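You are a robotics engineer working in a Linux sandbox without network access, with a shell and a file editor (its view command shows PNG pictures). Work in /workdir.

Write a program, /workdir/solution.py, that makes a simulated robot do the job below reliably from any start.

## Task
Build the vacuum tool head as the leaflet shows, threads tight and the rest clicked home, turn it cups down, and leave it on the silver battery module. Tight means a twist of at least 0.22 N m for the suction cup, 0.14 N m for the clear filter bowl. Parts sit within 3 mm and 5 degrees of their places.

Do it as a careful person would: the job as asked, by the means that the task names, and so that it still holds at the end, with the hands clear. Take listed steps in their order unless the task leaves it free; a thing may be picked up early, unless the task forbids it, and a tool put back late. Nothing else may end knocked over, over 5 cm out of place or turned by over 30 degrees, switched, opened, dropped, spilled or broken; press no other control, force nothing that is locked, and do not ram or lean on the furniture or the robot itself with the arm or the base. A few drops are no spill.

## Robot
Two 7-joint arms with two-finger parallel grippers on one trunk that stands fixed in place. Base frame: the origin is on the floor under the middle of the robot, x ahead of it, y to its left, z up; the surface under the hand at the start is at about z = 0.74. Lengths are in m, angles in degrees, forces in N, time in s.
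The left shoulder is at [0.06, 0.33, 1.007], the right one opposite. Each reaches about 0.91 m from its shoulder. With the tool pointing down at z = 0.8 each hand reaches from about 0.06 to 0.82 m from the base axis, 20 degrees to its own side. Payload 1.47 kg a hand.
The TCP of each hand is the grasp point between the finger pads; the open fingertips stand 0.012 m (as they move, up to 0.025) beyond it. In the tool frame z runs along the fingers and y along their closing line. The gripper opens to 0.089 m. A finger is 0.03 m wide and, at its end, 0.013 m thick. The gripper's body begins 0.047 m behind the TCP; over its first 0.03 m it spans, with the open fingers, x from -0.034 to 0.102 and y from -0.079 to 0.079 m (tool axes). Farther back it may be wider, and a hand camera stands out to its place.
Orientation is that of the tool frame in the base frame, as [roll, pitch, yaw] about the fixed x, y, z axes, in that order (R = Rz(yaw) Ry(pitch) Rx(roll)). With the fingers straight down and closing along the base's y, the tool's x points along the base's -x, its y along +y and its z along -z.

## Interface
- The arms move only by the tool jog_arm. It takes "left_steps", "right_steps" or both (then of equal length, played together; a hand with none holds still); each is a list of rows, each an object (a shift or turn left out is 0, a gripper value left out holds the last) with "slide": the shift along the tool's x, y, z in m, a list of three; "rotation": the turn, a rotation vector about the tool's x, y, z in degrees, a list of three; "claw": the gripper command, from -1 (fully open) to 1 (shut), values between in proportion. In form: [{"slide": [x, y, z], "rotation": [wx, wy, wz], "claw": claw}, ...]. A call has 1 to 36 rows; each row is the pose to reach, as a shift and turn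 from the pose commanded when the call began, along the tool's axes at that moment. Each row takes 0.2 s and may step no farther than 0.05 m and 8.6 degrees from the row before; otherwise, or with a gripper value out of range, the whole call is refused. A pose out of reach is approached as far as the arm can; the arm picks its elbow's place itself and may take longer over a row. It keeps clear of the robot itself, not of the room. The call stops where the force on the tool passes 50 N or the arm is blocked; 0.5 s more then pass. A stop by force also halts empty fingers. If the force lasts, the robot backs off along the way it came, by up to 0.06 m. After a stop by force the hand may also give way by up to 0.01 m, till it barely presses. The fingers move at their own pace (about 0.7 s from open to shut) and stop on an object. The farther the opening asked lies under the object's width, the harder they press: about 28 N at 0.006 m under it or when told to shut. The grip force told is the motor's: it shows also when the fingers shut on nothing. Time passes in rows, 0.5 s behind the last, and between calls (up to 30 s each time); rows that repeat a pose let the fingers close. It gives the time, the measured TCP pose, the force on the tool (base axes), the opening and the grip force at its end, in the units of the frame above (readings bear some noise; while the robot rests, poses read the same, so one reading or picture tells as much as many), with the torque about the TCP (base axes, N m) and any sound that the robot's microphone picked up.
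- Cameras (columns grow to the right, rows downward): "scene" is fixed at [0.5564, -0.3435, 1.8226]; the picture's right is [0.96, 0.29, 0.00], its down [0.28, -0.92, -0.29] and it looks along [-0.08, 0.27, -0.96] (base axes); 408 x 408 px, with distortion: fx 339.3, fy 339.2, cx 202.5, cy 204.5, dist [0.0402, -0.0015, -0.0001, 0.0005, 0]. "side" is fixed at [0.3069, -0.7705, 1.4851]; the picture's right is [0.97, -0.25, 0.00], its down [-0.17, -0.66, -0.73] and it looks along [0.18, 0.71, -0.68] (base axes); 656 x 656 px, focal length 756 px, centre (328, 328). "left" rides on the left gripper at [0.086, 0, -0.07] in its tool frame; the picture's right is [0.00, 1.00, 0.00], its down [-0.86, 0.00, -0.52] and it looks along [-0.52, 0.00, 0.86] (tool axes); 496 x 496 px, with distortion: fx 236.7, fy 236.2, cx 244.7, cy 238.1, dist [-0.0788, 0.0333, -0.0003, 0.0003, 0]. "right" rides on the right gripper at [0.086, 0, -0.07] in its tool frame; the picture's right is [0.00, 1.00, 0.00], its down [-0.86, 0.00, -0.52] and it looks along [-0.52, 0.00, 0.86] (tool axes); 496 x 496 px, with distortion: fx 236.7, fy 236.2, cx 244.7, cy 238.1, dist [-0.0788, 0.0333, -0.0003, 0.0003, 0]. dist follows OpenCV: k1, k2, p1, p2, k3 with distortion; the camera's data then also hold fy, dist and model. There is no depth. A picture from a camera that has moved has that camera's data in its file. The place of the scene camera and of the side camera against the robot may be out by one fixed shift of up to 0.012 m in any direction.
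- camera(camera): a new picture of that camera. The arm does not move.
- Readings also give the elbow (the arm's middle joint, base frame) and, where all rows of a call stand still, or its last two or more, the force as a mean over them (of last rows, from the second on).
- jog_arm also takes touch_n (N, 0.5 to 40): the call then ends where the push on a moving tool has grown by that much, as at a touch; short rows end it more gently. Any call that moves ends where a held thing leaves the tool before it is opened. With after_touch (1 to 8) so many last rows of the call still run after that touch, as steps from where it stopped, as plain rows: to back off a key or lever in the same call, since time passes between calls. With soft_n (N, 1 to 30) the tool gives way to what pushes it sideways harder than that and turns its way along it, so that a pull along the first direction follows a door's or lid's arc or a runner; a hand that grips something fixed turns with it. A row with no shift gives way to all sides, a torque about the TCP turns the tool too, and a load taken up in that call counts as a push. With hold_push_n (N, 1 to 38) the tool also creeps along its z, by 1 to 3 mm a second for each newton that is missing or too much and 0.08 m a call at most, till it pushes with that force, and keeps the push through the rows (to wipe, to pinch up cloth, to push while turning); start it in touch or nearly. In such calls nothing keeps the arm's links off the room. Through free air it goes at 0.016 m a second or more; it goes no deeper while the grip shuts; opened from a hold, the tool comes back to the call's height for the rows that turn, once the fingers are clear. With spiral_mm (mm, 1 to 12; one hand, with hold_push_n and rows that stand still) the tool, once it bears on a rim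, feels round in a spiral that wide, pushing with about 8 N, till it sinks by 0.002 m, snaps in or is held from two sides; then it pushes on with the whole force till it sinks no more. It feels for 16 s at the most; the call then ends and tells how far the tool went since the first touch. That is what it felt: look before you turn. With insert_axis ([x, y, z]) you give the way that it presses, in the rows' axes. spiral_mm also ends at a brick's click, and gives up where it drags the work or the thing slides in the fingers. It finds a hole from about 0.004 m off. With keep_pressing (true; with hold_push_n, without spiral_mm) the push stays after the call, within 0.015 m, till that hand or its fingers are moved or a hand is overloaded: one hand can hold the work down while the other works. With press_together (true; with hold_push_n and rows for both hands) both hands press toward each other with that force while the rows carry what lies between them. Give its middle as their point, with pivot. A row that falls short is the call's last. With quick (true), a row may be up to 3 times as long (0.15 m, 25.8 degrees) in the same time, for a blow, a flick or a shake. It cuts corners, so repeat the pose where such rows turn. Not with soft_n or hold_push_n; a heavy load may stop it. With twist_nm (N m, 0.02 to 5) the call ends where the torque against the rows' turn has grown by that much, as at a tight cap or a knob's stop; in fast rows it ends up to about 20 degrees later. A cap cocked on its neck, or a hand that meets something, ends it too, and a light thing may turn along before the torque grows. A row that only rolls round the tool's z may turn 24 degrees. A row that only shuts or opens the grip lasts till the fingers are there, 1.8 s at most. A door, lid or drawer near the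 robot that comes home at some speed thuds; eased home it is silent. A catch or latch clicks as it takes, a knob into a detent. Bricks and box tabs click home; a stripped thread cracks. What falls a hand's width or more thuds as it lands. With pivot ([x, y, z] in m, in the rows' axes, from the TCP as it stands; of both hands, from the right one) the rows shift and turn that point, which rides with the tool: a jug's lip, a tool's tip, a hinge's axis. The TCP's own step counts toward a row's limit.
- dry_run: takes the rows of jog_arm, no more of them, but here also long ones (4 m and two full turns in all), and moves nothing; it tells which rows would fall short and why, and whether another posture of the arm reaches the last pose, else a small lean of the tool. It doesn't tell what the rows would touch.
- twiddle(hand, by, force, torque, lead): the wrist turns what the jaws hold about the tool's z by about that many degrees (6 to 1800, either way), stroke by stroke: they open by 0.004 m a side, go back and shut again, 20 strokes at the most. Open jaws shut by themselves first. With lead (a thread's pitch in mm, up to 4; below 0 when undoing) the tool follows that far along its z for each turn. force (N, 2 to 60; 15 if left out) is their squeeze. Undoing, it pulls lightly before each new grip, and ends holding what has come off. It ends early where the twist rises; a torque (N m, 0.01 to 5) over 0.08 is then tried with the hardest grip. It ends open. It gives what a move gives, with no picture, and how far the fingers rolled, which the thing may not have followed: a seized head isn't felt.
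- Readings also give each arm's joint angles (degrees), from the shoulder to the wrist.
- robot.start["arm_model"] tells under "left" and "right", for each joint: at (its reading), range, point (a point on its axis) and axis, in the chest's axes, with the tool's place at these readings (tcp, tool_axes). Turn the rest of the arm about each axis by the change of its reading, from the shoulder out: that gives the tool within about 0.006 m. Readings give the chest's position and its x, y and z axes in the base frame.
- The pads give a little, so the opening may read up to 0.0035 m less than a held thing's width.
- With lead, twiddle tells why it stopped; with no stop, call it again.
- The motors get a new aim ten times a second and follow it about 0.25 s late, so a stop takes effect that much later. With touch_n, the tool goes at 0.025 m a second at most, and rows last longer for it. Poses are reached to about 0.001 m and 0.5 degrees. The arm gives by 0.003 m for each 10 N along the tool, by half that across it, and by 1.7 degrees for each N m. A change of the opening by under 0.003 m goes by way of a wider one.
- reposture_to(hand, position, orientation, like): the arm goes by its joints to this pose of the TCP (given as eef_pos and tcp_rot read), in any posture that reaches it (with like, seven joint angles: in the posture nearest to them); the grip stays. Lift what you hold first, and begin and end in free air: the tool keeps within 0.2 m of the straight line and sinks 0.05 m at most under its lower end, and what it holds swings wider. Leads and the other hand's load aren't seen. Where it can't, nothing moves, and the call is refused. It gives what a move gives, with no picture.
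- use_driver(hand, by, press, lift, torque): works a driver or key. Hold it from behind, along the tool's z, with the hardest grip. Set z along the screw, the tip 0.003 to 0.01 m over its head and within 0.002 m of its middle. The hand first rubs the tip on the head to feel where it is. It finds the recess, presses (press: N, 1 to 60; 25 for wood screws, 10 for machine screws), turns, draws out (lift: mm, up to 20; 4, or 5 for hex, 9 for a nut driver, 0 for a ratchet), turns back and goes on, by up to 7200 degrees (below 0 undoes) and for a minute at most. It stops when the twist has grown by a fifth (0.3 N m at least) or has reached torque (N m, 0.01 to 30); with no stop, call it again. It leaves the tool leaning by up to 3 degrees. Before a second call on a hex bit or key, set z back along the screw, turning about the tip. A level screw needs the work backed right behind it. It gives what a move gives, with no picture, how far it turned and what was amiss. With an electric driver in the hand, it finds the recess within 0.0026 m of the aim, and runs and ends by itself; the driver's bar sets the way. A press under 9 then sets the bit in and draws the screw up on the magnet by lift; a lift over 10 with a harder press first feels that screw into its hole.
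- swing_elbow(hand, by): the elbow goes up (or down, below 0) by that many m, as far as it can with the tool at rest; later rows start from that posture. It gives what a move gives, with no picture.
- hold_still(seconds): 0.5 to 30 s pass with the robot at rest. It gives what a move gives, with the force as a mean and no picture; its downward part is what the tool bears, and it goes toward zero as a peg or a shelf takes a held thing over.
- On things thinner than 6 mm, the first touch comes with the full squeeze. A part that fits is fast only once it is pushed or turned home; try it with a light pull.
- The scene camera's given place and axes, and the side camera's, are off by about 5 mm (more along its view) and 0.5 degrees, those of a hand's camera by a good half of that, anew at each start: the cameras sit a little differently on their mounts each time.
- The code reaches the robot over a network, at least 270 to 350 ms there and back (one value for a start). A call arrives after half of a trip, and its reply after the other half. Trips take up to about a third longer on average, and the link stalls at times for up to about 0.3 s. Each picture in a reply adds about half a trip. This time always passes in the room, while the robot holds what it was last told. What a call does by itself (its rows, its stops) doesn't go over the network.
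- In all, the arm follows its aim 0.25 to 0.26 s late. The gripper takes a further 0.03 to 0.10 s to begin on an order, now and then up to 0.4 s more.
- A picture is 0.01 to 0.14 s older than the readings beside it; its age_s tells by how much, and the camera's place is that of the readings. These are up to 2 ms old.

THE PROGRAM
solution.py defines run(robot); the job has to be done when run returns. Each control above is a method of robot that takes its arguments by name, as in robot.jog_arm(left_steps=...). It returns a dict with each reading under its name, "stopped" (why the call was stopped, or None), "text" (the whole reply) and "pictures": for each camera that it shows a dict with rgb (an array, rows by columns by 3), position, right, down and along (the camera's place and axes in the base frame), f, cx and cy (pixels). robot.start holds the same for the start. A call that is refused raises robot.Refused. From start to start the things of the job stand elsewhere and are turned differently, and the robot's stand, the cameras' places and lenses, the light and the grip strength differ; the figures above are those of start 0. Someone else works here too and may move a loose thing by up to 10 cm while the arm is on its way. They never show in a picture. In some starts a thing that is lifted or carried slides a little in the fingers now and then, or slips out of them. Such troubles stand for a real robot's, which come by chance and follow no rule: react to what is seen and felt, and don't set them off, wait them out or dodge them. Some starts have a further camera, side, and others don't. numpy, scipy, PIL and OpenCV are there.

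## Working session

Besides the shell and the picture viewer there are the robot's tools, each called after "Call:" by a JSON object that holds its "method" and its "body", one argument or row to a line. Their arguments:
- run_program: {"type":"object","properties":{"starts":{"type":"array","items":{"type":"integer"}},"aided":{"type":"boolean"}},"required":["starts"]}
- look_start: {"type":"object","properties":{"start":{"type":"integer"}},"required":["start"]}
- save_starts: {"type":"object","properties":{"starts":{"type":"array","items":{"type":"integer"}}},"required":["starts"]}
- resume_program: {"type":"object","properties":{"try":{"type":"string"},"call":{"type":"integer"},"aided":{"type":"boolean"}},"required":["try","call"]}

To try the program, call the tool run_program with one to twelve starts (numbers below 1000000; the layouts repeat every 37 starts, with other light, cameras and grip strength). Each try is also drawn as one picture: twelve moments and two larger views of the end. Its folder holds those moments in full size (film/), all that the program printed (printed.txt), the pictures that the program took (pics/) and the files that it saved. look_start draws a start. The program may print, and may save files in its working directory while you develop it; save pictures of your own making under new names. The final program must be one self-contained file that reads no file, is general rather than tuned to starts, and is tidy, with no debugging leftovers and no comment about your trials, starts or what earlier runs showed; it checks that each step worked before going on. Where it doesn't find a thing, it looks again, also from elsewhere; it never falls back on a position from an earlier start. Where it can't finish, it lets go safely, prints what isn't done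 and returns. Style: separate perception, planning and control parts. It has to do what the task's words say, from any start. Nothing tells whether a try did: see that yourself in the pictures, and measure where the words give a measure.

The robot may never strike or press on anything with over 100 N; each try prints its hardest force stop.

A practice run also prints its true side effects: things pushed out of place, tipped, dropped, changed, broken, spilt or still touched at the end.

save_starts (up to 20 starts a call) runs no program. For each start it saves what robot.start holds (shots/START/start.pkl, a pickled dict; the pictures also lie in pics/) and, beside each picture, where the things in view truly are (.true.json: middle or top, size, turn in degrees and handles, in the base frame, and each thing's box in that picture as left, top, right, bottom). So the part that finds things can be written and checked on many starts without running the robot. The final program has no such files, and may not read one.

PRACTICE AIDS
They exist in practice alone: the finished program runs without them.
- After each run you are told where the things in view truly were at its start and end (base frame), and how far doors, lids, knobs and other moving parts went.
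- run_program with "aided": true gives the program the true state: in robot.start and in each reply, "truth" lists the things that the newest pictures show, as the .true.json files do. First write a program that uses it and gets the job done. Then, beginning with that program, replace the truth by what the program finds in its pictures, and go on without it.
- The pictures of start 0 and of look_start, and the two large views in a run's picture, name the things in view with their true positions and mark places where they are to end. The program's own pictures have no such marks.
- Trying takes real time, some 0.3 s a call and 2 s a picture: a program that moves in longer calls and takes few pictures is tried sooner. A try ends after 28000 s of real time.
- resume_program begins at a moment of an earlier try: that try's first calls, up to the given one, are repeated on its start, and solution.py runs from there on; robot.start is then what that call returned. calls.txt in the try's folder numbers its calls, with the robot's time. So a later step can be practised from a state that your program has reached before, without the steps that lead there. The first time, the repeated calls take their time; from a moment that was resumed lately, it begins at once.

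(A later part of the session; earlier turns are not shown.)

```bash
cd /workdir && cat src/c_perception.py
```

```text
# ======================================================================================
# Perception
# ======================================================================================

BENCH_RGB = np.array([70.0, 105.0, 105.0])
CAMERA_IN_TOOL = Pose((0.086, 0, -0.07), np.array([[0, 1, 0], [-0.8564, 0, -0.5163], [-0.5163, 0, 0.8564]]).T)


def bench_colour(rgb):
    """The bench's colour in this picture, which sets the white balance; None if little of it shows."""
    pixels = rgb[::2, ::2].reshape(-1, 3).astype(np.float32)
    r, g, b = pixels.T
    teal = (g > 1.18 * r) & (b > 1.1 * r) & (b < 1.2 * g) & (g > 35)
    if teal.sum() < 800:
        return None
    pixels = pixels[teal]
    return np.median(pixels[pixels[:, 1] >= np.percentile(pixels[:, 1], 30)], axis=0)


def colour_labels(balanced):
    r, g, b = cv2.GaussianBlur(balanced, (0, 0), 0.7).transpose(2, 0, 1) + 6
    redness, blueness = r / g, b / g
    plain = (blueness > 0.8) & (blueness < 1.16) & (redness < 1.25)
    rules = [((redness > 1.6) & (blueness > np.where(redness > 2.9, 0.6, 0.76)) & (r > 28), RED),
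             ((redness > 1.4) & (blueness <= 0.76) & (r > 70), ORANGE),
             ((redness > 0.85) & (redness <= 1.4) & (blueness < 0.68) & (g > 60), YELLOW),
             ((blueness >= 1.16) & (redness < 1.0) & (b > 55), BLUE),
             ((g < 48) | (plain & (redness > 0.8) & (g < 84)), BLACK),
             (plain & (redness <= 0.8), BENCH),
             (plain & (g > 125), WHITE),
             (plain, GREY)]
    return np.select([rule for rule, _ in rules], [label for _, label in rules], OTHER).astype(np.uint8)


class View:
    """A picture with its camera. A hand camera's true place is its stated one times its mount."""

    def __init__(self, picture, mount, balance, opening=None):
        self.mount = mount
        axes = np.array([picture["right"], picture["down"], picture["along"]]).T
        self.stated = Pose(picture["position"], Rotation.from_matrix(axes).as_matrix())
        self.focal = np.array([picture["f"], picture.get("fy", picture["f"])])
        self.centre = np.array([picture["cx"], picture["cy"]])
        self.distortion = np.array(picture.get("dist", np.zeros(5)), float)
        self.image = (picture["rgb"] * (BENCH_RGB / balance)).astype(np.float32)
        self.labels = colour_labels(self.image)
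        self.tool = self.gripper = None
        if opening is not None:
            self.tool = self.stated @ CAMERA_IN_TOOL.inverse()
            self.gripper = Body(gripper_solids(opening)[:6], self.tool)

    @property
    def pose(self):
        return self.stated @ self.mount.pose

    def lens(self, seen):
        """Pixels of points given in the camera's frame."""
        flat = np.clip(seen[..., :2] / np.maximum(seen[..., 2:], 1e-3), -3, 3)
        x, y = flat[..., 0], flat[..., 1]
        r = x * x + y * y
        k1, k2, p1, p2, k3 = self.distortion
        radial = 1 + r * (k1 + r * (k2 + r * k3))
        bent = np.stack([x * radial + 2 * p1 * x * y + p2 * (r + 2 * x * x),
                         y * radial + p1 * (r + 2 * y * y) + 2 * p2 * x * y], -1)
        return bent * self.focal + self.centre

    def project(self, points):
        return self.lens(self.pose.inverse()(points))

    def on_level(self, pixel, z):
        """The point at height z that a pixel shows; None if its ray does not go down."""
        flat = (np.array(pixel, float) - self.centre) / self.focal
        flat = cv2.undistortPoints(flat.reshape(1, 1, 2), np.eye(3), self.distortion).ravel()
        pose = self.pose
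        ray = pose.R @ np.r_[flat, 1]
        return pose.p + ray * (z - pose.p[2]) / ray[2] if ray[2] < -0.2 else None

    def inside(self, pixels, border=0):
        size = np.array(self.labels.shape[::-1])
        return ((pixels >= border) & (pixels <= size - 1 - border)).all(-1)

    def shows(self, points, blockers=(), margin=MM):
        """Which points are in the picture and hidden neither by the hand nor by the blockers."""
        free, eye = self.inside(self.project(points), 4), self.pose.p
        for body in [self.gripper, *blockers] if self.gripper else blockers:
            free[free] = ~body.hides(eye, points[free], margin)
        return free

    def labels_at(self, points):
        pixels = np.rint(self.project(points)).astype(int)
        within = self.inside(pixels)
        found = np.full(within.shape, UNSEEN, np.uint8)
        found[within] = self.labels[pixels[within][:, 1], pixels[within][:, 0]]
        return found

    def paint(self, canvas, body, grow=0, by_solid=False):
        """Draws the body's solids on a canvas of the picture's size, the far ones first."""
        eye = self.pose.p
        outlines = [body.pose(solid.corners()) for solid in body.solids]
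        for index in np.argsort([-np.linalg.norm(points.mean(0) - eye) for points in outlines]):
            hull = cv2.convexHull(np.rint(self.project(outlines[index]) * 16).astype(np.int32))
            cv2.fillConvexPoly(canvas, hull, int(index) + 1 if by_solid else 1, shift=4)
            if grow:
                cv2.polylines(canvas, [hull], True, 1, thickness=2 * grow, shift=4)
        return canvas

    def masked_labels(self, blockers):
        """The colour labels, with what the hand and the blockers cover marked as unseen."""
        covered = np.zeros_like(self.labels)
        for body in [self.gripper, *blockers] if self.gripper else blockers:
            self.paint(covered, body, grow=2)
        return np.where(covered > 0, UNSEEN, self.labels)


@dataclass
class Mount:
    """How a camera sits off its stated place, in its own frame."""
    pose: Pose = field(default_factory=Pose)


# -------------------------------------------------------------------- fitting models to edges

def visible_edges(view, bodies, blockers, step):
    """The edges of the bodies that the view should show, as points and directions in the base frame."""
    eye = view.pose.p
    points, ways = [], []
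    for body in bodies:
        local_eye = body.pose.inverse()(eye)
        for solid in body.solids:
            some_points, some_ways = solid.edges(local_eye, step)
            points.append(body.pose(some_points))
            ways.append(some_ways @ body.pose.R.T)
    points, ways = np.concatenate(points), np.concatenate(ways)
    keep = view.shows(points, blockers)
    for body in bodies:
        keep[keep] = ~body.hides(eye, points[keep], -0.2 * MM)
    return points[keep], ways[keep]


def find_edges(view, points, ways, reach):
    """Searches across each model edge for the picture's edge: its pixel, the normal, and a weight."""
    pixels = view.project(points)
    along = unit(view.project(points + ways * 0.2 * MM) - pixels)
    normal = np.c_[along[:, 1], -along[:, 0]]
    offsets = np.arange(-reach - 1, reach + 1.01, 0.25)
    line = pixels[:, None] + normal[:, None] * offsets[None, :, None]
    profile = sum(cv2.remap(view.image, (line + along[:, None] * k).astype(np.float32), None, cv2.INTER_CUBIC,
                            borderMode=cv2.BORDER_REPLICATE) for k in (-1, 0, 1)) / 3
    slope, offsets = np.linalg.norm(profile[:, 4:] - profile[:, :-4], axis=2), offsets[2:-2]
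    before, here, after = slope[:, :-2], slope[:, 1:-1], slope[:, 2:]
    peaks = here * ((here >= before) & (here > after))
    best = np.arange(len(points)), (peaks * np.exp(-(offsets[1:-1] / reach) ** 2)).argmax(1)
    bend = np.minimum(before[best] - 2 * here[best] + after[best], -1e-6)
    offset = offsets[1:-1][best[1]] + 0.25 * np.clip(0.5 * (before[best] - after[best]) / bend, -1, 1)
    return pixels + normal * offset[:, None], normal, np.clip((peaks[best] - 4) / 14, 0, 1)


@dataclass
class Fit:
    pose: Pose
    support: float      # the share of the model's visible edge that the pictures bear out
    count: int          # how many edge points were in view
    mount: Pose = None


SLIDING = np.diag([0.03, 0.03, 0, 0, 0, 0])[:2]
SEATED = np.diag([0.0005, 0.0005, 0.005, 0, 0, 0])[:3]
PLANAR = np.diag([0.03, 0.03, 0, 0, 0, 0.3])[[0, 1, 5]]
MOUNT_PLAY = np.diag([0.004, 0.004, 0.008, 0.006, 0.006, 0.006])


def fit_model(views, bodies_at, start, freedom, reaches, blockers=(), step=2 * MM, free_mount=False):
    """Moves a model till its edges lie on those of the pictures.

    bodies_at gives the model's bodies at a pose. Each row of freedom is a change of pose by one
    standard deviation. reaches are the search widths in pixels, one for each round. With free_mount
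    the mount that the views share is fitted too, and is left as fitted.
    """
    mount = views[0].mount
    first_mount, split = mount.pose, len(freedom)
    x = np.zeros(split + 6 * free_mount)

    def poses(x):
        return start.varied(x[:split] @ freedom), first_mount.varied(x[split:] @ MOUNT_PLAY) if free_mount else None

    def misses(x):
        pose, mounted = poses(x)
        return np.concatenate([
            ((view.lens(((view.stated @ (mounted or view.mount.pose)).inverse() @ pose)(points)) - pixels) * normal).sum(1)
            for view, points, pixels, normal, _ in edges])

    for reach in reaches:
        pose, edges = poses(x)[0], []
        for view in views:
            points, ways = visible_edges(view, bodies_at(pose), blockers, step)
            if len(points):
                edges.append((view, pose.inverse()(points), *find_edges(view, points, ways, reach)))
        if not edges:
            return Fit(start, 0.0, 0)
        strength = np.concatenate([edge[4] for edge in edges])
        miss = misses(x)
        slopes = np.array([(misses(x + 1e-4 * axis) - miss) / 1e-4 for axis in np.eye(len(x))]).T
        change = np.zeros(len(x))
        for scale in (reach / 2, reach / 3, reach / 4, reach / 4):
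            weight = strength / (1 + ((miss + slopes @ change) / scale) ** 2) ** 2
            change = -np.linalg.solve(slopes.T @ (slopes * weight[:, None]) + np.eye(len(x)),
                                      slopes.T @ (miss * weight) + x)
        x = x + change
        if free_mount:
            mount.pose = poses(x)[1]
    support = float(np.mean((np.abs(misses(x)) < 0.8) * np.minimum(2 * strength, 1)))
    return Fit(poses(x)[0], support, len(strength))


# -------------------------------------------------------------------- the frame and the module

class Grid:
    """Square cells over the part of the room that the arms work in."""
    CELL = 0.005
    LOW, HIGH = np.array([0.2, -0.7]), np.array([1.05, 0.75])

    @classmethod
    def points(cls, z):
        x, y = (np.arange(low, high, cls.CELL) for low, high in zip(cls.LOW, cls.HIGH))
        return np.stack(np.broadcast_arrays(x[:, None], y[None, :], z), -1)

    @classmethod
    def labels(cls, view, z):
        """The view's colour labels laid on the level z."""
        pixels = view.project(cls.points(z)).astype(np.float32)
        return cv2.remap(view.masked_labels(()), pixels, None, cv2.INTER_NEAREST, borderValue=UNSEEN)


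def find_rectangles(views, z, half_size, band, count):
    """Likely poses of a pale rectangle at height z with bare bench in a band around it."""
    laid = np.array([Grid.labels(view, z) for view in views])
    seen = np.maximum((laid != UNSEEN).sum(0), 1)
    bench = ((laid == BENCH).sum(0) / seen).astype(np.float32)
    pale = (np.isin(laid, (GREY, WHITE)).sum(0) / seen).astype(np.float32)
    radius = int((np.hypot(*half_size) + band[1]) / Grid.CELL) + 1
    offsets = np.stack(np.mgrid[-radius:radius + 1, -radius:radius + 1], -1) * Grid.CELL
    yaws, scores = np.arange(0, 180, 5), []
    for yaw in yaws:
        beyond = (np.abs(offsets @ turn("z", yaw)[:2, :2]) - half_size).max(-1)
        within, around = (beyond < 0).astype(np.float32), ((beyond > band[0]) & (beyond < band[1])).astype(np.float32)
        scores.append(cv2.filter2D(pale - bench, -1, within / within.sum(), borderType=cv2.BORDER_CONSTANT)
                      + cv2.filter2D(bench - pale / 2, -1, around / around.sum(), borderType=cv2.BORDER_CONSTANT))
    best, best_yaw = np.max(scores, axis=0), yaws[np.argmax(scores, axis=0)]
    places, found = Grid.points(BENCH_Z), []
    for _ in range(count):
        cell = np.unravel_index(best.argmax(), best.shape)
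        found.append(Pose(places[cell], turn("z", best_yaw[cell])))
        best[np.linalg.norm(places - places[cell], axis=-1) < 0.06] = -np.inf
    return found


def search_frame(views, frame_at):
    """The frame's pose from wide views, or None."""
    fits = [fit_model(views, frame_at, Pose(guess.p, guess.R @ turn("z", flip)), PLANAR, (6, 4, 3, 2), step=3 * MM)
            for guess in find_rectangles(views, BENCH_Z + 0.026, (0.1, 0.049), (0.003, 0.02), 3) for flip in (0, 180)]

    def merit(fit):
        dark = [solid.surface(np.arange(12) * np.pi / 6, np.full(12, 0.7)) for solid in FRAME[5:7]]
        labels = np.concatenate([view.labels_at(fit.pose(np.concatenate(dark))) for view in views])
        return fit.support + 0.3 * np.mean(labels == BLACK) if fit.count > 80 else 0

    best = max(fits, key=merit)
    return best.pose if merit(best) > 0.4 else None


def search_module(views):
    """The battery module's pose from wide views, or None."""
    fits = [fit_model(views, lambda pose: [Body(MODULE, pose)], guess, PLANAR, (8, 5, 3, 2), step=3 * MM)
            for guess in find_rectangles(views, BENCH_Z + MODULE_HEIGHT, (0.125, 0.075), (0.004, 0.05), 2)]
    best = max(fits, key=lambda fit: fit.support * (fit.count > 80))
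    return best.pose if best.support > 0.35 else None


def calibrate(views, frame_at, frame_pose):
    """Fits a hand camera's mount and the frame's pose together, from views around the frame."""
    return fit_model(views, frame_at, frame_pose, PLANAR, (12, 9, 6, 4, 3, 2, 1.5, 1.5), free_mount=True)


# -------------------------------------------------------------------- loose parts

@dataclass(eq=False)
class Part:
    kind: Kind
    pose: Pose
    score: float = 1.0

    @property
    def body(self):
        return Body(self.kind.solids, self.pose)

    @property
    def middle(self):
        return self.pose(UP * self.kind.height / 2)

    @property
    def upright(self):
        return self.pose.R[2, 2] > 0.95


def resting_pose(kind, place, lean, yaw):
    """The part with its middle over the place, its axis leaning from upright toward the yaw."""
    R = turn("z", yaw) @ turn("y", lean)
    lowest = min((solid.corners() @ R.T)[:, 2].min() for solid in kind.solids)
    return Pose(np.r_[place[:2] - R[:2, 2] * kind.height / 2, BENCH_Z - lowest], R)


def colour_match(view, labels, part):
    """How well the part's colours and outline agree with the labels; None if it is mostly unseen."""
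    if not view.inside(view.project(part.middle), 3):
        return None
    drawn = view.paint(np.zeros_like(labels), part.body, by_solid=True)
    left, top, width, height = cv2.boundingRect(drawn)
    pad = 3 + max(width, height) // 5
    window = np.s_[max(top - pad, 0):top + height + pad, max(left - pad, 0):left + width + pad]
    drawn, labels = drawn[window], labels[window]
    depth = cv2.distanceTransform((drawn > 0).astype(np.uint8), cv2.DIST_L2, 3)
    beyond = cv2.distanceTransform((drawn == 0).astype(np.uint8), cv2.DIST_L2, 3)
    seen = labels != UNSEEN
    coloured, right = np.zeros_like(seen), np.zeros_like(seen)
    for index, solid in enumerate(part.kind.solids):
        if solid.colours:
            coloured |= (drawn == index + 1) & (depth > 1.5)
            right |= (drawn == index + 1) & np.isin(labels, solid.colours)
    around = (beyond > 1) & (beyond < pad) & seen
    if (coloured & seen).sum() < max(6, 0.6 * coloured.sum()) or around.sum() < 10:
        return None
    spill = np.mean(labels[around] == part.kind.colour)
    bench = np.mean(labels[around] == BENCH)
    return right[coloured & seen].mean() * max(1 - 1.5 * spill, 0) * min(1, 0.3 + 2 * bench)


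class PartFinder:
    """Finds loose parts in a set of views, leaving out what the blockers cover."""

    def __init__(self, views, blockers):
        self.views, self.blockers = views, blockers
        self.labels = [view.masked_labels(blockers) for view in views]

    def score(self, part):
        matches = [colour_match(view, labels, part) for view, labels in zip(self.views, self.labels)]
        matches = sorted((match for match in matches if match is not None), reverse=True)
        if not matches:
            return 0.0
        return float(np.mean(matches[:max(2, len(matches) - 1)])) * (0.9 if len(matches) == 1 < len(self.views) else 1)

    def is_gone(self, part):
        """Whether some view shows bare bench where the part should be."""
        for view, labels in zip(self.views, self.labels):
            if view.inside(view.project(part.middle), 10):
                if np.mean(labels[view.paint(np.zeros_like(labels), part.body) > 0] == BENCH) > 0.7:
                    return True
        return False

    def refine(self, part, reaches=(4, 2.5, 1.5)):
        freedom = SLIDING if abs(part.pose.R[2, 2]) > 0.95 else PLANAR
        views = [view for view in self.views if view.inside(view.project(part.middle), 3)]
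        if not views:
            return Part(part.kind, part.pose, 0.0)
        fit = fit_model(views, lambda pose: [Body(part.kind.solids, pose)], part.pose, freedom, reaches,
                        self.blockers, step=1.5 * MM)
        fitted = Part(part.kind, fit.pose)
        fitted.score = self.score(fitted) * min(1, 0.2 + fit.support)
        return fitted

    def pinpoint(self, part):
        """The part's exact place, if it is within about a centimetre of where it is thought to be."""
        offsets = [np.array([x, y, 0]) * 0.004 for x, y in product(range(-2, 3), repeat=2) if abs(x * y) < 4]
        return max((self.refine(Part(part.kind, part.pose.shifted(offset))) for offset in offsets),
                   key=lambda fitted: fitted.score)

    def patches(self, kind):
        """The views and centre pixels of the patches that have the kind's colour and about its size."""
        for view, labels in zip(self.views, self.labels):
            mask = cv2.morphologyEx((labels == kind.colour).astype(np.uint8), cv2.MORPH_OPEN, np.ones((2, 2)))
            _, _, stats, centres = cv2.connectedComponentsWithStats(mask)
            for area, centre in zip(stats[1:, cv2.CC_STAT_AREA], centres[1:]):
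                place = view.on_level(centre, BENCH_Z + kind.height / 2)
                if place is None or (place[:2] < Grid.LOW).any() or (place[:2] > Grid.HIGH).any():
                    continue
                disc = np.pi * (kind.radius * view.focal[0] / np.linalg.norm(place - view.pose.p)) ** 2
                if 0.35 * disc < area < 10 * disc:
                    yield view, centre

    def guesses(self, kind, view, pixel, fallen):
        """Resting poses of the kind that put its colour at the pixel."""
        coloured = [solid for solid in kind.solids if kind.colour in solid.colours]
        patch = UP * (coloured[0].z0 + coloured[-1].z1) / 2
        stances = [(0, 0)] + ([(180, 0)] + [(90, yaw) for yaw in range(0, 360, 20)] if fallen else [])
        for lean, yaw in stances:
            pose = resting_pose(kind, np.zeros(2), lean, yaw)
            yield Part(kind, pose.shifted(view.on_level(pixel, pose(patch)[2]) - pose(patch)))

    def find(self, kind, fallen=False, least=0.55):
        """All parts of the kind, the surest first; with fallen, also those lying or upside down."""
        found = []
        for view, pixel in self.patches(kind):
            guesses = list(self.guesses(kind, view, pixel, fallen))
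            if any(apart(guesses[0].middle, part.middle) < 0.008 for part in found):
                continue
            for guess in guesses:
                guess.score = self.score(guess)
            fallen_ones = sorted(guesses[1:], key=lambda guess: -guess.score)[:3]
            fitted = [self.refine(guess) for guess in guesses[:1] + fallen_ones if guess.score > 0.2]
            if fitted:
                found.append(max(fitted, key=lambda part: part.score + 0.03 * part.upright))
        return distinct([part for part in found if part.score > least])


def distinct(parts):
    """Of parts that claim the same place, keeps the surest."""
    kept = []
    for part in sorted(parts, key=lambda part: -part.score):
        if all(apart(part.middle, other.middle) > 0.8 * (part.kind.radius + other.kind.radius) for other in kept):
            kept.append(part)
    return kept


def fit_in_hand(view, kind, held):
    """Fits a held part's pose in the tool frame. It can slide and turn only along the pads."""
    x, y, z = view.tool.R.T
    freedom = np.array([[*x * MM, 0, 0, 0], [*y * 0.5 * MM, 0, 0, 0], [*z * 3 * MM, 0, 0, 0], [0, 0, 0, *y * 0.03]])
    fits = [fit_model([view], lambda pose: [Body(kind.solids, pose)], (view.tool @ held).shifted(-UP * sag * MM),
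                      freedom, (4, 3, 2, 1.5, 1.5), step=MM) for sag in (0, 4, 8)]
    best = max(fits, key=lambda fit: fit.support)
    return Fit(view.tool.inverse() @ best.pose, best.support, best.count)


# -------------------------------------------------------------------- the bench and the leaflet

def bare_bench(views):
    """The cells that some view shows as bench."""
    return np.any([Grid.labels(view, BENCH_Z) == BENCH for view in views], axis=0)


def search_leaflet(views, bench, others):
    """The leaflet's stand as a slab leaning back from its front edge; None if it does not show."""
    places = Grid.points(BENCH_Z)
    pale = np.any([np.isin(Grid.labels(view, BENCH_Z), (GREY, WHITE)) for view in views], axis=0) & ~bench
    for body in others:
        pale &= body.distance(places.reshape(-1, 3) + UP * 0.02).reshape(pale.shape) > 0.03
    pale = cv2.morphologyEx(pale.astype(np.uint8), cv2.MORPH_OPEN, np.ones((9, 9))) > 0
    front = pale[8:] & ~pale[7:-1] & bench[6:-2] & bench[:-8]
    front &= (bench[::-1].cumsum(0)[::-1].max(1) > 0)[8:, None]
    columns = np.flatnonzero(front.any(0))
    edge = places[8 + front.argmax(0)[columns], columns, :2]
    best = np.zeros((0, 2))
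    for yaw in range(-30, 31):
        depth = edge @ turn("z", yaw)[:2, 0]
        together = np.abs(depth[:, None] - depth) < Grid.CELL
        if len(edge) and together.sum(1).max() > len(best):
            best, best_yaw = edge[together[together.sum(1).argmax()]], yaw
    if len(best) < 40:
        return None
    half = np.ptp(best[:, 1]) / 2 / MM + 10
    middle = np.r_[(best.min(0) + best.max(0)) / 2, BENCH_Z]
    return Body([Block((0, -half, 0), (100, half, 305))], Pose(middle, turn("z", best_yaw) @ turn("y", 29)))
```

```bash
cd /workdir && cat src/d_planning.py src/e_control.py
```

```text
# ======================================================================================
# Planning
# ======================================================================================

ARM_LENGTH, WRIST_LENGTH, WRIST_OFFSET = 0.649, 0.247, 0.076
SWINGS = np.arange(-150, 151, 10)   # how far the camera may turn from pointing away from the shoulder
TRAVEL_Z = BENCH_Z + 0.17
HOVER = 0.05
HANDOVER = np.array([0.42, 0.0, BENCH_Z + 0.26])
PICK_PLAY, RELEASE_PLAY = 0.016, 0.012      # how much wider than a part the fingers open
TORQUE_MARGIN = 1.6


def spare_reach(shoulder, pose):
    """How much farther the arm could stretch at this tool pose."""
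    axis, outward = pose.R[:, 2], pose.p - shoulder
    wrist = pose.p - WRIST_LENGTH * axis - WRIST_OFFSET * unit(outward - axis * (outward @ axis))
    return ARM_LENGTH - float(np.linalg.norm(wrist - shoulder))


def overhead(pose):
    return pose.shifted(UP * max(TRAVEL_Z - pose.p[2], 0))


def in_reach(shoulder, pose, spare=0.01):
    """Whether the arm reaches the pose and the travelling height over it."""
    return min(spare_reach(shoulder, pose), spare_reach(shoulder, overhead(pose))) > spare


def hand_points(opening):
    solids = gripper_solids(opening)
    return np.concatenate([solid.filled(0.007 if index < 4 else 0.016) for index, solid in enumerate(solids)])


def clearance(tool, opening, obstacles):
    """The least distance between the hand at this pose and the obstacles."""
    points = tool(hand_points(opening))
    low = points[points[:, 2] < BENCH_Z + 0.13]
    distances = [points[:, 2].min() - BENCH_Z + 0.01]
    for body in obstacles:
        tall = body.solids[0].corners()[:, 2].max() > 0.1
        if tall or (len(low) and apart(body.pose.p, tool.p) < 0.4):
            distances.append(body.distance(points if tall else low).min())
    return min(distances)


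def grasp_pose(kind, foot, yaw, tilt=0.0):
    """The tool pose that holds an upright part, its lowest finger corner staying over the part's foot."""
    inset = 0.008
    cos, sin = np.cos(np.radians(tilt)), abs(np.sin(np.radians(tilt)))
    height = foot[2] + inset * cos + max(kind.grip, 0.004 + FINGER_HALF_WIDTH * sin)
    pads = tool_pose((foot[0], foot[1], height), yaw, tilt)
    return pads.shifted(-pads.R[:, 2] * (fingertip(kind.width) - inset))


@dataclass
class Approach:
    """A way for a hand to get at a place."""
    hand: object
    yaw: float
    tilt: float
    cost: float


def best_approach(hand, pose_at, opening, obstacles, tilts=(0,)):
    """The yaw and tilt, of those in reach, that leave the most room with the least turning; or None."""
    outward = heading(pose_at(0, 0).p - hand.shoulder)
    best = None
    for tilt in tilts:
        for swing in sorted(SWINGS, key=abs):
            effort = abs(swing) / 400 + abs(tilt) / 40
            pose = pose_at(outward + swing, tilt)
            if (best is None or effort < best.cost) and in_reach(hand.shoulder, pose):
                room = clearance(pose, opening, obstacles)
                cost = effort + 1.5 * max(1 - room / 0.012, 0) ** 2
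                if room > 0.001 and (best is None or cost < best.cost):
                    best = Approach(hand, outward + swing, tilt, cost)
    return best


def free_spots(bench, obstacles, near):
    """Places on the bench with room around them, the roomy ones near the given point first."""
    closed = cv2.morphologyEx(bench.astype(np.uint8), cv2.MORPH_CLOSE, np.ones((11, 11)))
    inland = cv2.distanceTransform(closed, cv2.DIST_L2, 3) * Grid.CELL > 0.05
    spots = Grid.points(BENCH_Z)[::4, ::4][(inland & bench)[::4, ::4]]
    room = np.min([body.distance(spots + UP * 0.02) for body in obstacles], axis=0)
    cost = np.linalg.norm(spots - near, axis=1) + 6 * np.maximum(0.07 - room, 0)
    return [spots[index] for index in np.argsort(cost) if room[index] > 0.035]


def longest_arc(free):
    """The longest run of SWINGS that are free, as (highest, lowest); tightening goes from the first to the second."""
    best, first = (0, 0), None
    for swing, is_free in zip(SWINGS, free):
        first = (swing if first is None else first) if is_free else None
        if is_free and swing - first > best[0] - best[1]:
            best = (swing, first)
    return best


def turning_poses(hand, pose_at):
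    outward = heading(pose_at(0).p - hand.shoulder)
    return [pose_at(outward + swing) for swing in SWINGS]


def plan_turning(part, hands, obstacles):
    """The hand that has the longest stroke around the part, and that stroke's arc."""
    arcs = {}
    for hand in hands:
        poses = turning_poses(hand, lambda yaw: grasp_pose(part.kind, part.pose.p, yaw))
        if in_reach(hand.shoulder, poses[0]):
            arcs[hand] = longest_arc([clearance(pose, part.kind.width + RELEASE_PLAY, obstacles) > 0.003 for pose in poses])
    hand = max(arcs, key=lambda hand: min(arcs[hand][0] - arcs[hand][1], 200) - 200 * apart(hand.pose.p, part.pose.p),
               default=None)
    if hand is None or arcs[hand][0] - arcs[hand][1] < 40:
        raise Setback(f"there is no room to turn the {part.kind.name}")
    return hand, arcs[hand]


def arms_apart(one, pose, other, other_pose):
    """The least horizontal distance between the lines from two wrists to their shoulders."""
    shares = np.linspace(0, 1, 20)[:, None]
    a, b = (((tool.p - WRIST_LENGTH * tool.R[:, 2]) * (1 - shares) + hand.shoulder * shares)[:, :2]
            for hand, tool in ((one, pose), (other, other_pose)))
    return np.linalg.norm(a[:, None] - b, axis=2).min()


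@dataclass
class Tightening:
    """Which hand turns a part and through which swings, and how the other holds the frame by an anchor."""
    turner: object
    arc: tuple
    anchor: Part
    hold: Approach
    merit: float


def plan_tightening(part, anchors, hands, obstacles):
    """The best way to tighten the part while the other hand holds one of the anchors."""
    plans, opening = [], part.kind.width + RELEASE_PLAY
    for turner, holder in (hands, hands[::-1]):
        poses = turning_poses(turner, lambda yaw: grasp_pose(part.kind, part.pose.p, yaw))
        if not in_reach(turner.shoulder, poses[0], 0.002):
            continue
        free = np.array([clearance(pose, opening, obstacles) > 0.003 for pose in poses])
        swept = np.concatenate([pose(hand_points(opening)[::3]) for pose in poses])
        for anchor, tilt, swing in product(anchors, (0, 25, 40, 55), range(-90, 91, 30)):
            yaw, gap = heading(anchor.pose.p - holder.shoulder) + swing, anchor.kind.width + PICK_PLAY
            hold = grasp_pose(anchor.kind, anchor.pose.p, yaw, tilt)
            between = arms_apart(turner, poses[0], holder, hold)
            if between < 0.15 or not in_reach(holder.shoulder, hold, 0.015):
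                continue
            room = clearance(hold, gap, obstacles)
            if room < 0.004:
                continue
            gaps = Body(gripper_solids(gap), hold).distance(swept).reshape(len(poses), -1).min(1)
            arc = longest_arc(free & (gaps > 0.03))
            merit = (min(arc[0] - arc[1], 170) + 400 * min(between, 0.25) + 5000 * min(room, 0.007)
                     - abs(swing) / 4 - tilt / 2)
            if arc[0] - arc[1] >= 40:
                plans.append(Tightening(turner, arc, anchor, Approach(holder, yaw, tilt, 0), merit))
    if not plans:
        raise Setback(f"the hands cannot both get at the frame to tighten the {part.kind.name}")
    return max(plans, key=lambda plan: plan.merit)


# ======================================================================================
# Control
# ======================================================================================

class Link:
    """The robot's controls, with the latest readings and the sounds heard."""

    def __init__(self, robot):
        self.robot, self.readings, self.sounds = robot, robot.start, ""

    def call(self, control, **arguments):
        try:
            self.readings = getattr(self.robot, control)(**arguments)
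        except self.robot.Refused as refusal:
            raise Setback(f"{control} was refused: {refusal}") from refusal
        self.sounds += f" {self.readings.get('heard', '')}"
        return self.readings


def row(step, opening=None):
    """A jog_arm row for a step in the tool's frame."""
    fields = {"slide": step.p.tolist(), "rotation": Rotation.from_matrix(step.R).as_rotvec(degrees=True).tolist()}
    if opening is not None:
        fields["claw"] = float(np.clip(1 - 2 * opening / FULL_OPENING, -1, 1))
    return fields


def line(start, goal, step, spin=0.0, turn_step=8.0):
    """Poses along a straight line; spin is the part of the turn that goes about the vertical."""
    spun = Pose(start.p, turn("z", spin) @ start.R)
    change = spun.change_to(goal)
    angle = abs(spin) + np.degrees(np.linalg.norm(change[3:]))
    count = 1 + int(max(np.linalg.norm(change[:3]) / step, angle / turn_step))
    poses = []
    for share in np.arange(1, count + 1) / count:
        pose = spun.varied(share * change)
        poses.append(Pose(pose.p, turn("z", (share - 1) * spin) @ pose.R))
    return poses


class Hand:
    """One arm with its gripper and camera."""

    def __init__(self, link, name):
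        self.link, self.name = link, name
        self.side = 1 if name == "left" else -1
        start = link.robot.start
        self.shoulder = np.array(start["chest position"]) + start["arm_model"][name]["point"][0]
        self.parking = tool_pose((0.33, self.side * 0.48, BENCH_Z + 0.31), self.side * 30)
        self.mount, self.balance = Mount(), BENCH_RGB
        self.aim = self.pose    # estimate of the commanded pose, which rows are counted from

    # ---------------------------------------------------------------- sensing

    def read(self, key):
        return self.link.readings[f"{self.name}_{key}"]

    @property
    def pose(self):
        return Pose(self.read("eef_pos"), turn("xyz", self.read("tcp_rot")))

    @property
    def opening(self):
        return self.read("opening")

    @property
    def body(self):
        return Body(gripper_solids(self.opening), self.pose)

    def swing_of(self, pose):
        """How far the camera is turned from pointing away from the shoulder."""
        return wrap(heading(pose.R[:, 1]) + 90 - heading(pose.p - self.shoulder))

    def push(self):
        """The mean upward force on the resting tool."""
        return self.link.call("hold_still", seconds=0.8)[f"{self.name}_mean force"][2]

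    def view_of(self, picture):
        balance = bench_colour(picture["rgb"])
        self.balance = self.balance if balance is None else balance
        return View(picture, self.mount, self.balance, self.opening)

    def look(self):
        return self.view_of(self.link.robot.camera(camera=self.name)["pictures"][self.name])

    # ---------------------------------------------------------------- moving

    def play(self, steps, opening=None, **options):
        """Plays steps from the commanded pose as one call; tells why they were stopped, if they were."""
        stopped = self.link.call("jog_arm", **{f"{self.name}_steps": [row(step, opening) for step in steps]},
                                 **options)["stopped"]
        meant = self.aim @ steps[-1]
        error = meant.change_to(self.pose)
        arrived = not stopped and np.linalg.norm(error[:3]) < 2 * MM and np.linalg.norm(error[3:]) < 0.02
        self.aim = meant.varied(0.4 * error) if arrived else self.pose
        return stopped

    def follow(self, poses, opening=None, **options):
        """Moves through the poses, one for each row."""
        for first in range(0, len(poses), 20):
            back = self.aim.inverse()
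            stopped = self.play([back @ pose for pose in poses[first:first + 20]], opening, **options)
            if stopped or np.linalg.norm(self.pose.p - poses[first:first + 20][-1].p) > 0.012:
                return stopped or "it fell short"
        return None

    def move(self, goal, opening=None, step=0.025, **options):
        return self.follow(line(self.aim, goal, step), opening, **options)

    def carry(self, goal, opening=None):
        """Moves gently in a straight line that has to be free."""
        stopped = self.follow(line(self.aim, goal, 0.015, turn_step=5) + [goal], opening)
        if stopped:
            raise Setback(f"the {self.name} hand did not get there: {stopped}")

    def feel_to(self, goal, force=4.0, step=0.004):
        """Moves slowly toward the goal; tells whether a touch ended the move."""
        return bool(self.move(goal, step=step, touch_n=force))

    def settle(self, goal):
        """Moves to a goal close by, and corrects what is left sideways."""
        for _ in range(3):
            if self.follow(line(self.aim, goal, 0.004) + [goal], touch_n=5):
                raise Setback(f"the {self.name} hand met something")
            if apart(self.pose.p, goal.p) < 0.5 * MM:
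                return

    def rise(self, height=None):
        goal = overhead(self.aim) if height is None else self.aim.shifted(UP * height)
        stopped = goal.p[2] > self.aim.p[2] + MM and self.move(goal, step=0.015)
        if stopped:
            raise Setback(f"the {self.name} hand was stopped on its way up: {stopped}")

    def travel(self, goal, opening=None):
        """Goes up, across at a safe height, turning the way that the wrist allows, and feels its way down."""
        self.rise()
        up, over = self.aim, overhead(goal)
        spin = (self.swing_of(over) - self.swing_of(up)
                + wrap(heading(over.p - self.shoulder) - heading(up.p - self.shoulder)))
        stopped = self.follow(line(up, over, 0.03, spin), opening)
        if not stopped and over.p[2] > goal.p[2] + MM:
            stopped = self.move(goal, step=0.01, touch_n=6)
        if not stopped and np.linalg.norm(self.pose.p - goal.p) > 0.004:
            stopped = self.move(goal)
        if stopped or np.linalg.norm(self.pose.p - goal.p) > 0.004:
            raise Setback(f"the {self.name} hand did not get there: {stopped or 'it fell short'}")

    def reposture(self, goal):
        """Goes by the joints, in free air, into the posture with the elbow up."""
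        like = [-self.side * heading(goal.p - self.shoulder), 0, 0, 110, 0, 70, 0]
        self.link.call("reposture_to", hand=self.name, position=goal.p.tolist(), like=[float(x) for x in like],
                       orientation=Rotation.from_matrix(goal.R).as_euler("xyz", degrees=True).tolist())
        self.aim = self.pose

    def park(self):
        if np.linalg.norm(self.pose.p - self.parking.p) > 0.02:
            self.travel(self.parking)

    def roll(self, degrees, step=22.0, pitch=0.0, **options):
        """Turns about the tool's axis, following a thread; tells why it was stopped, if it was."""
        calls = 1 + int(abs(degrees) / min(160, 30 * step))
        count = 1 + int(abs(degrees) / calls / step)
        angles = np.arange(1, count + 1) * degrees / calls / count
        for _ in range(calls):
            stopped = self.play([Pose(UP * pitch * angle / 360, turn("z", angle)) for angle in angles], **options)
            if stopped:
                return stopped
        return None

    def wind_back(self, goal, degrees):
        """Turns the open fingers back by about that many degrees, and ends at the goal."""
        self.roll(-degrees)
        if self.move(goal, step=0.005):
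            raise Setback(f"the {self.name} hand met something")

    def set_opening(self, opening):
        self.play([Pose()], opening)

    def grasp(self, width):
        """Shuts the fingers and makes sure that they hold something that wide."""
        self.set_opening(0)
        if not self.holds(width):
            raise Setback(f"the {self.name} hand shut to {self.opening / MM:.0f} mm instead of {width / MM:.0f}")

    def holds(self, width):
        return -0.0045 < self.opening - width < 0.003


@dataclass
class Grip:
    """A part in a hand; held is its pose in the tool frame."""
    hand: Hand
    kind: Kind
    held: Pose

    @property
    def pose(self):
        return self.hand.pose @ self.held

    @property
    def body(self):
        return Body(self.kind.solids, self.pose)

    @property
    def height(self):
        """Of the part's foot over the bench, in millimetres."""
        return (self.pose.p[2] - BENCH_Z) / MM

    def tool_at(self, foot, yaw):
        """The tool pose that stands the part upright on a point."""
        return Pose(foot, turn("z", yaw)) @ self.held.inverse()

    def check(self):
        if not self.hand.holds(self.kind.width):
            raise Setback(f"the {self.kind.name} is no longer in the hand")
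```

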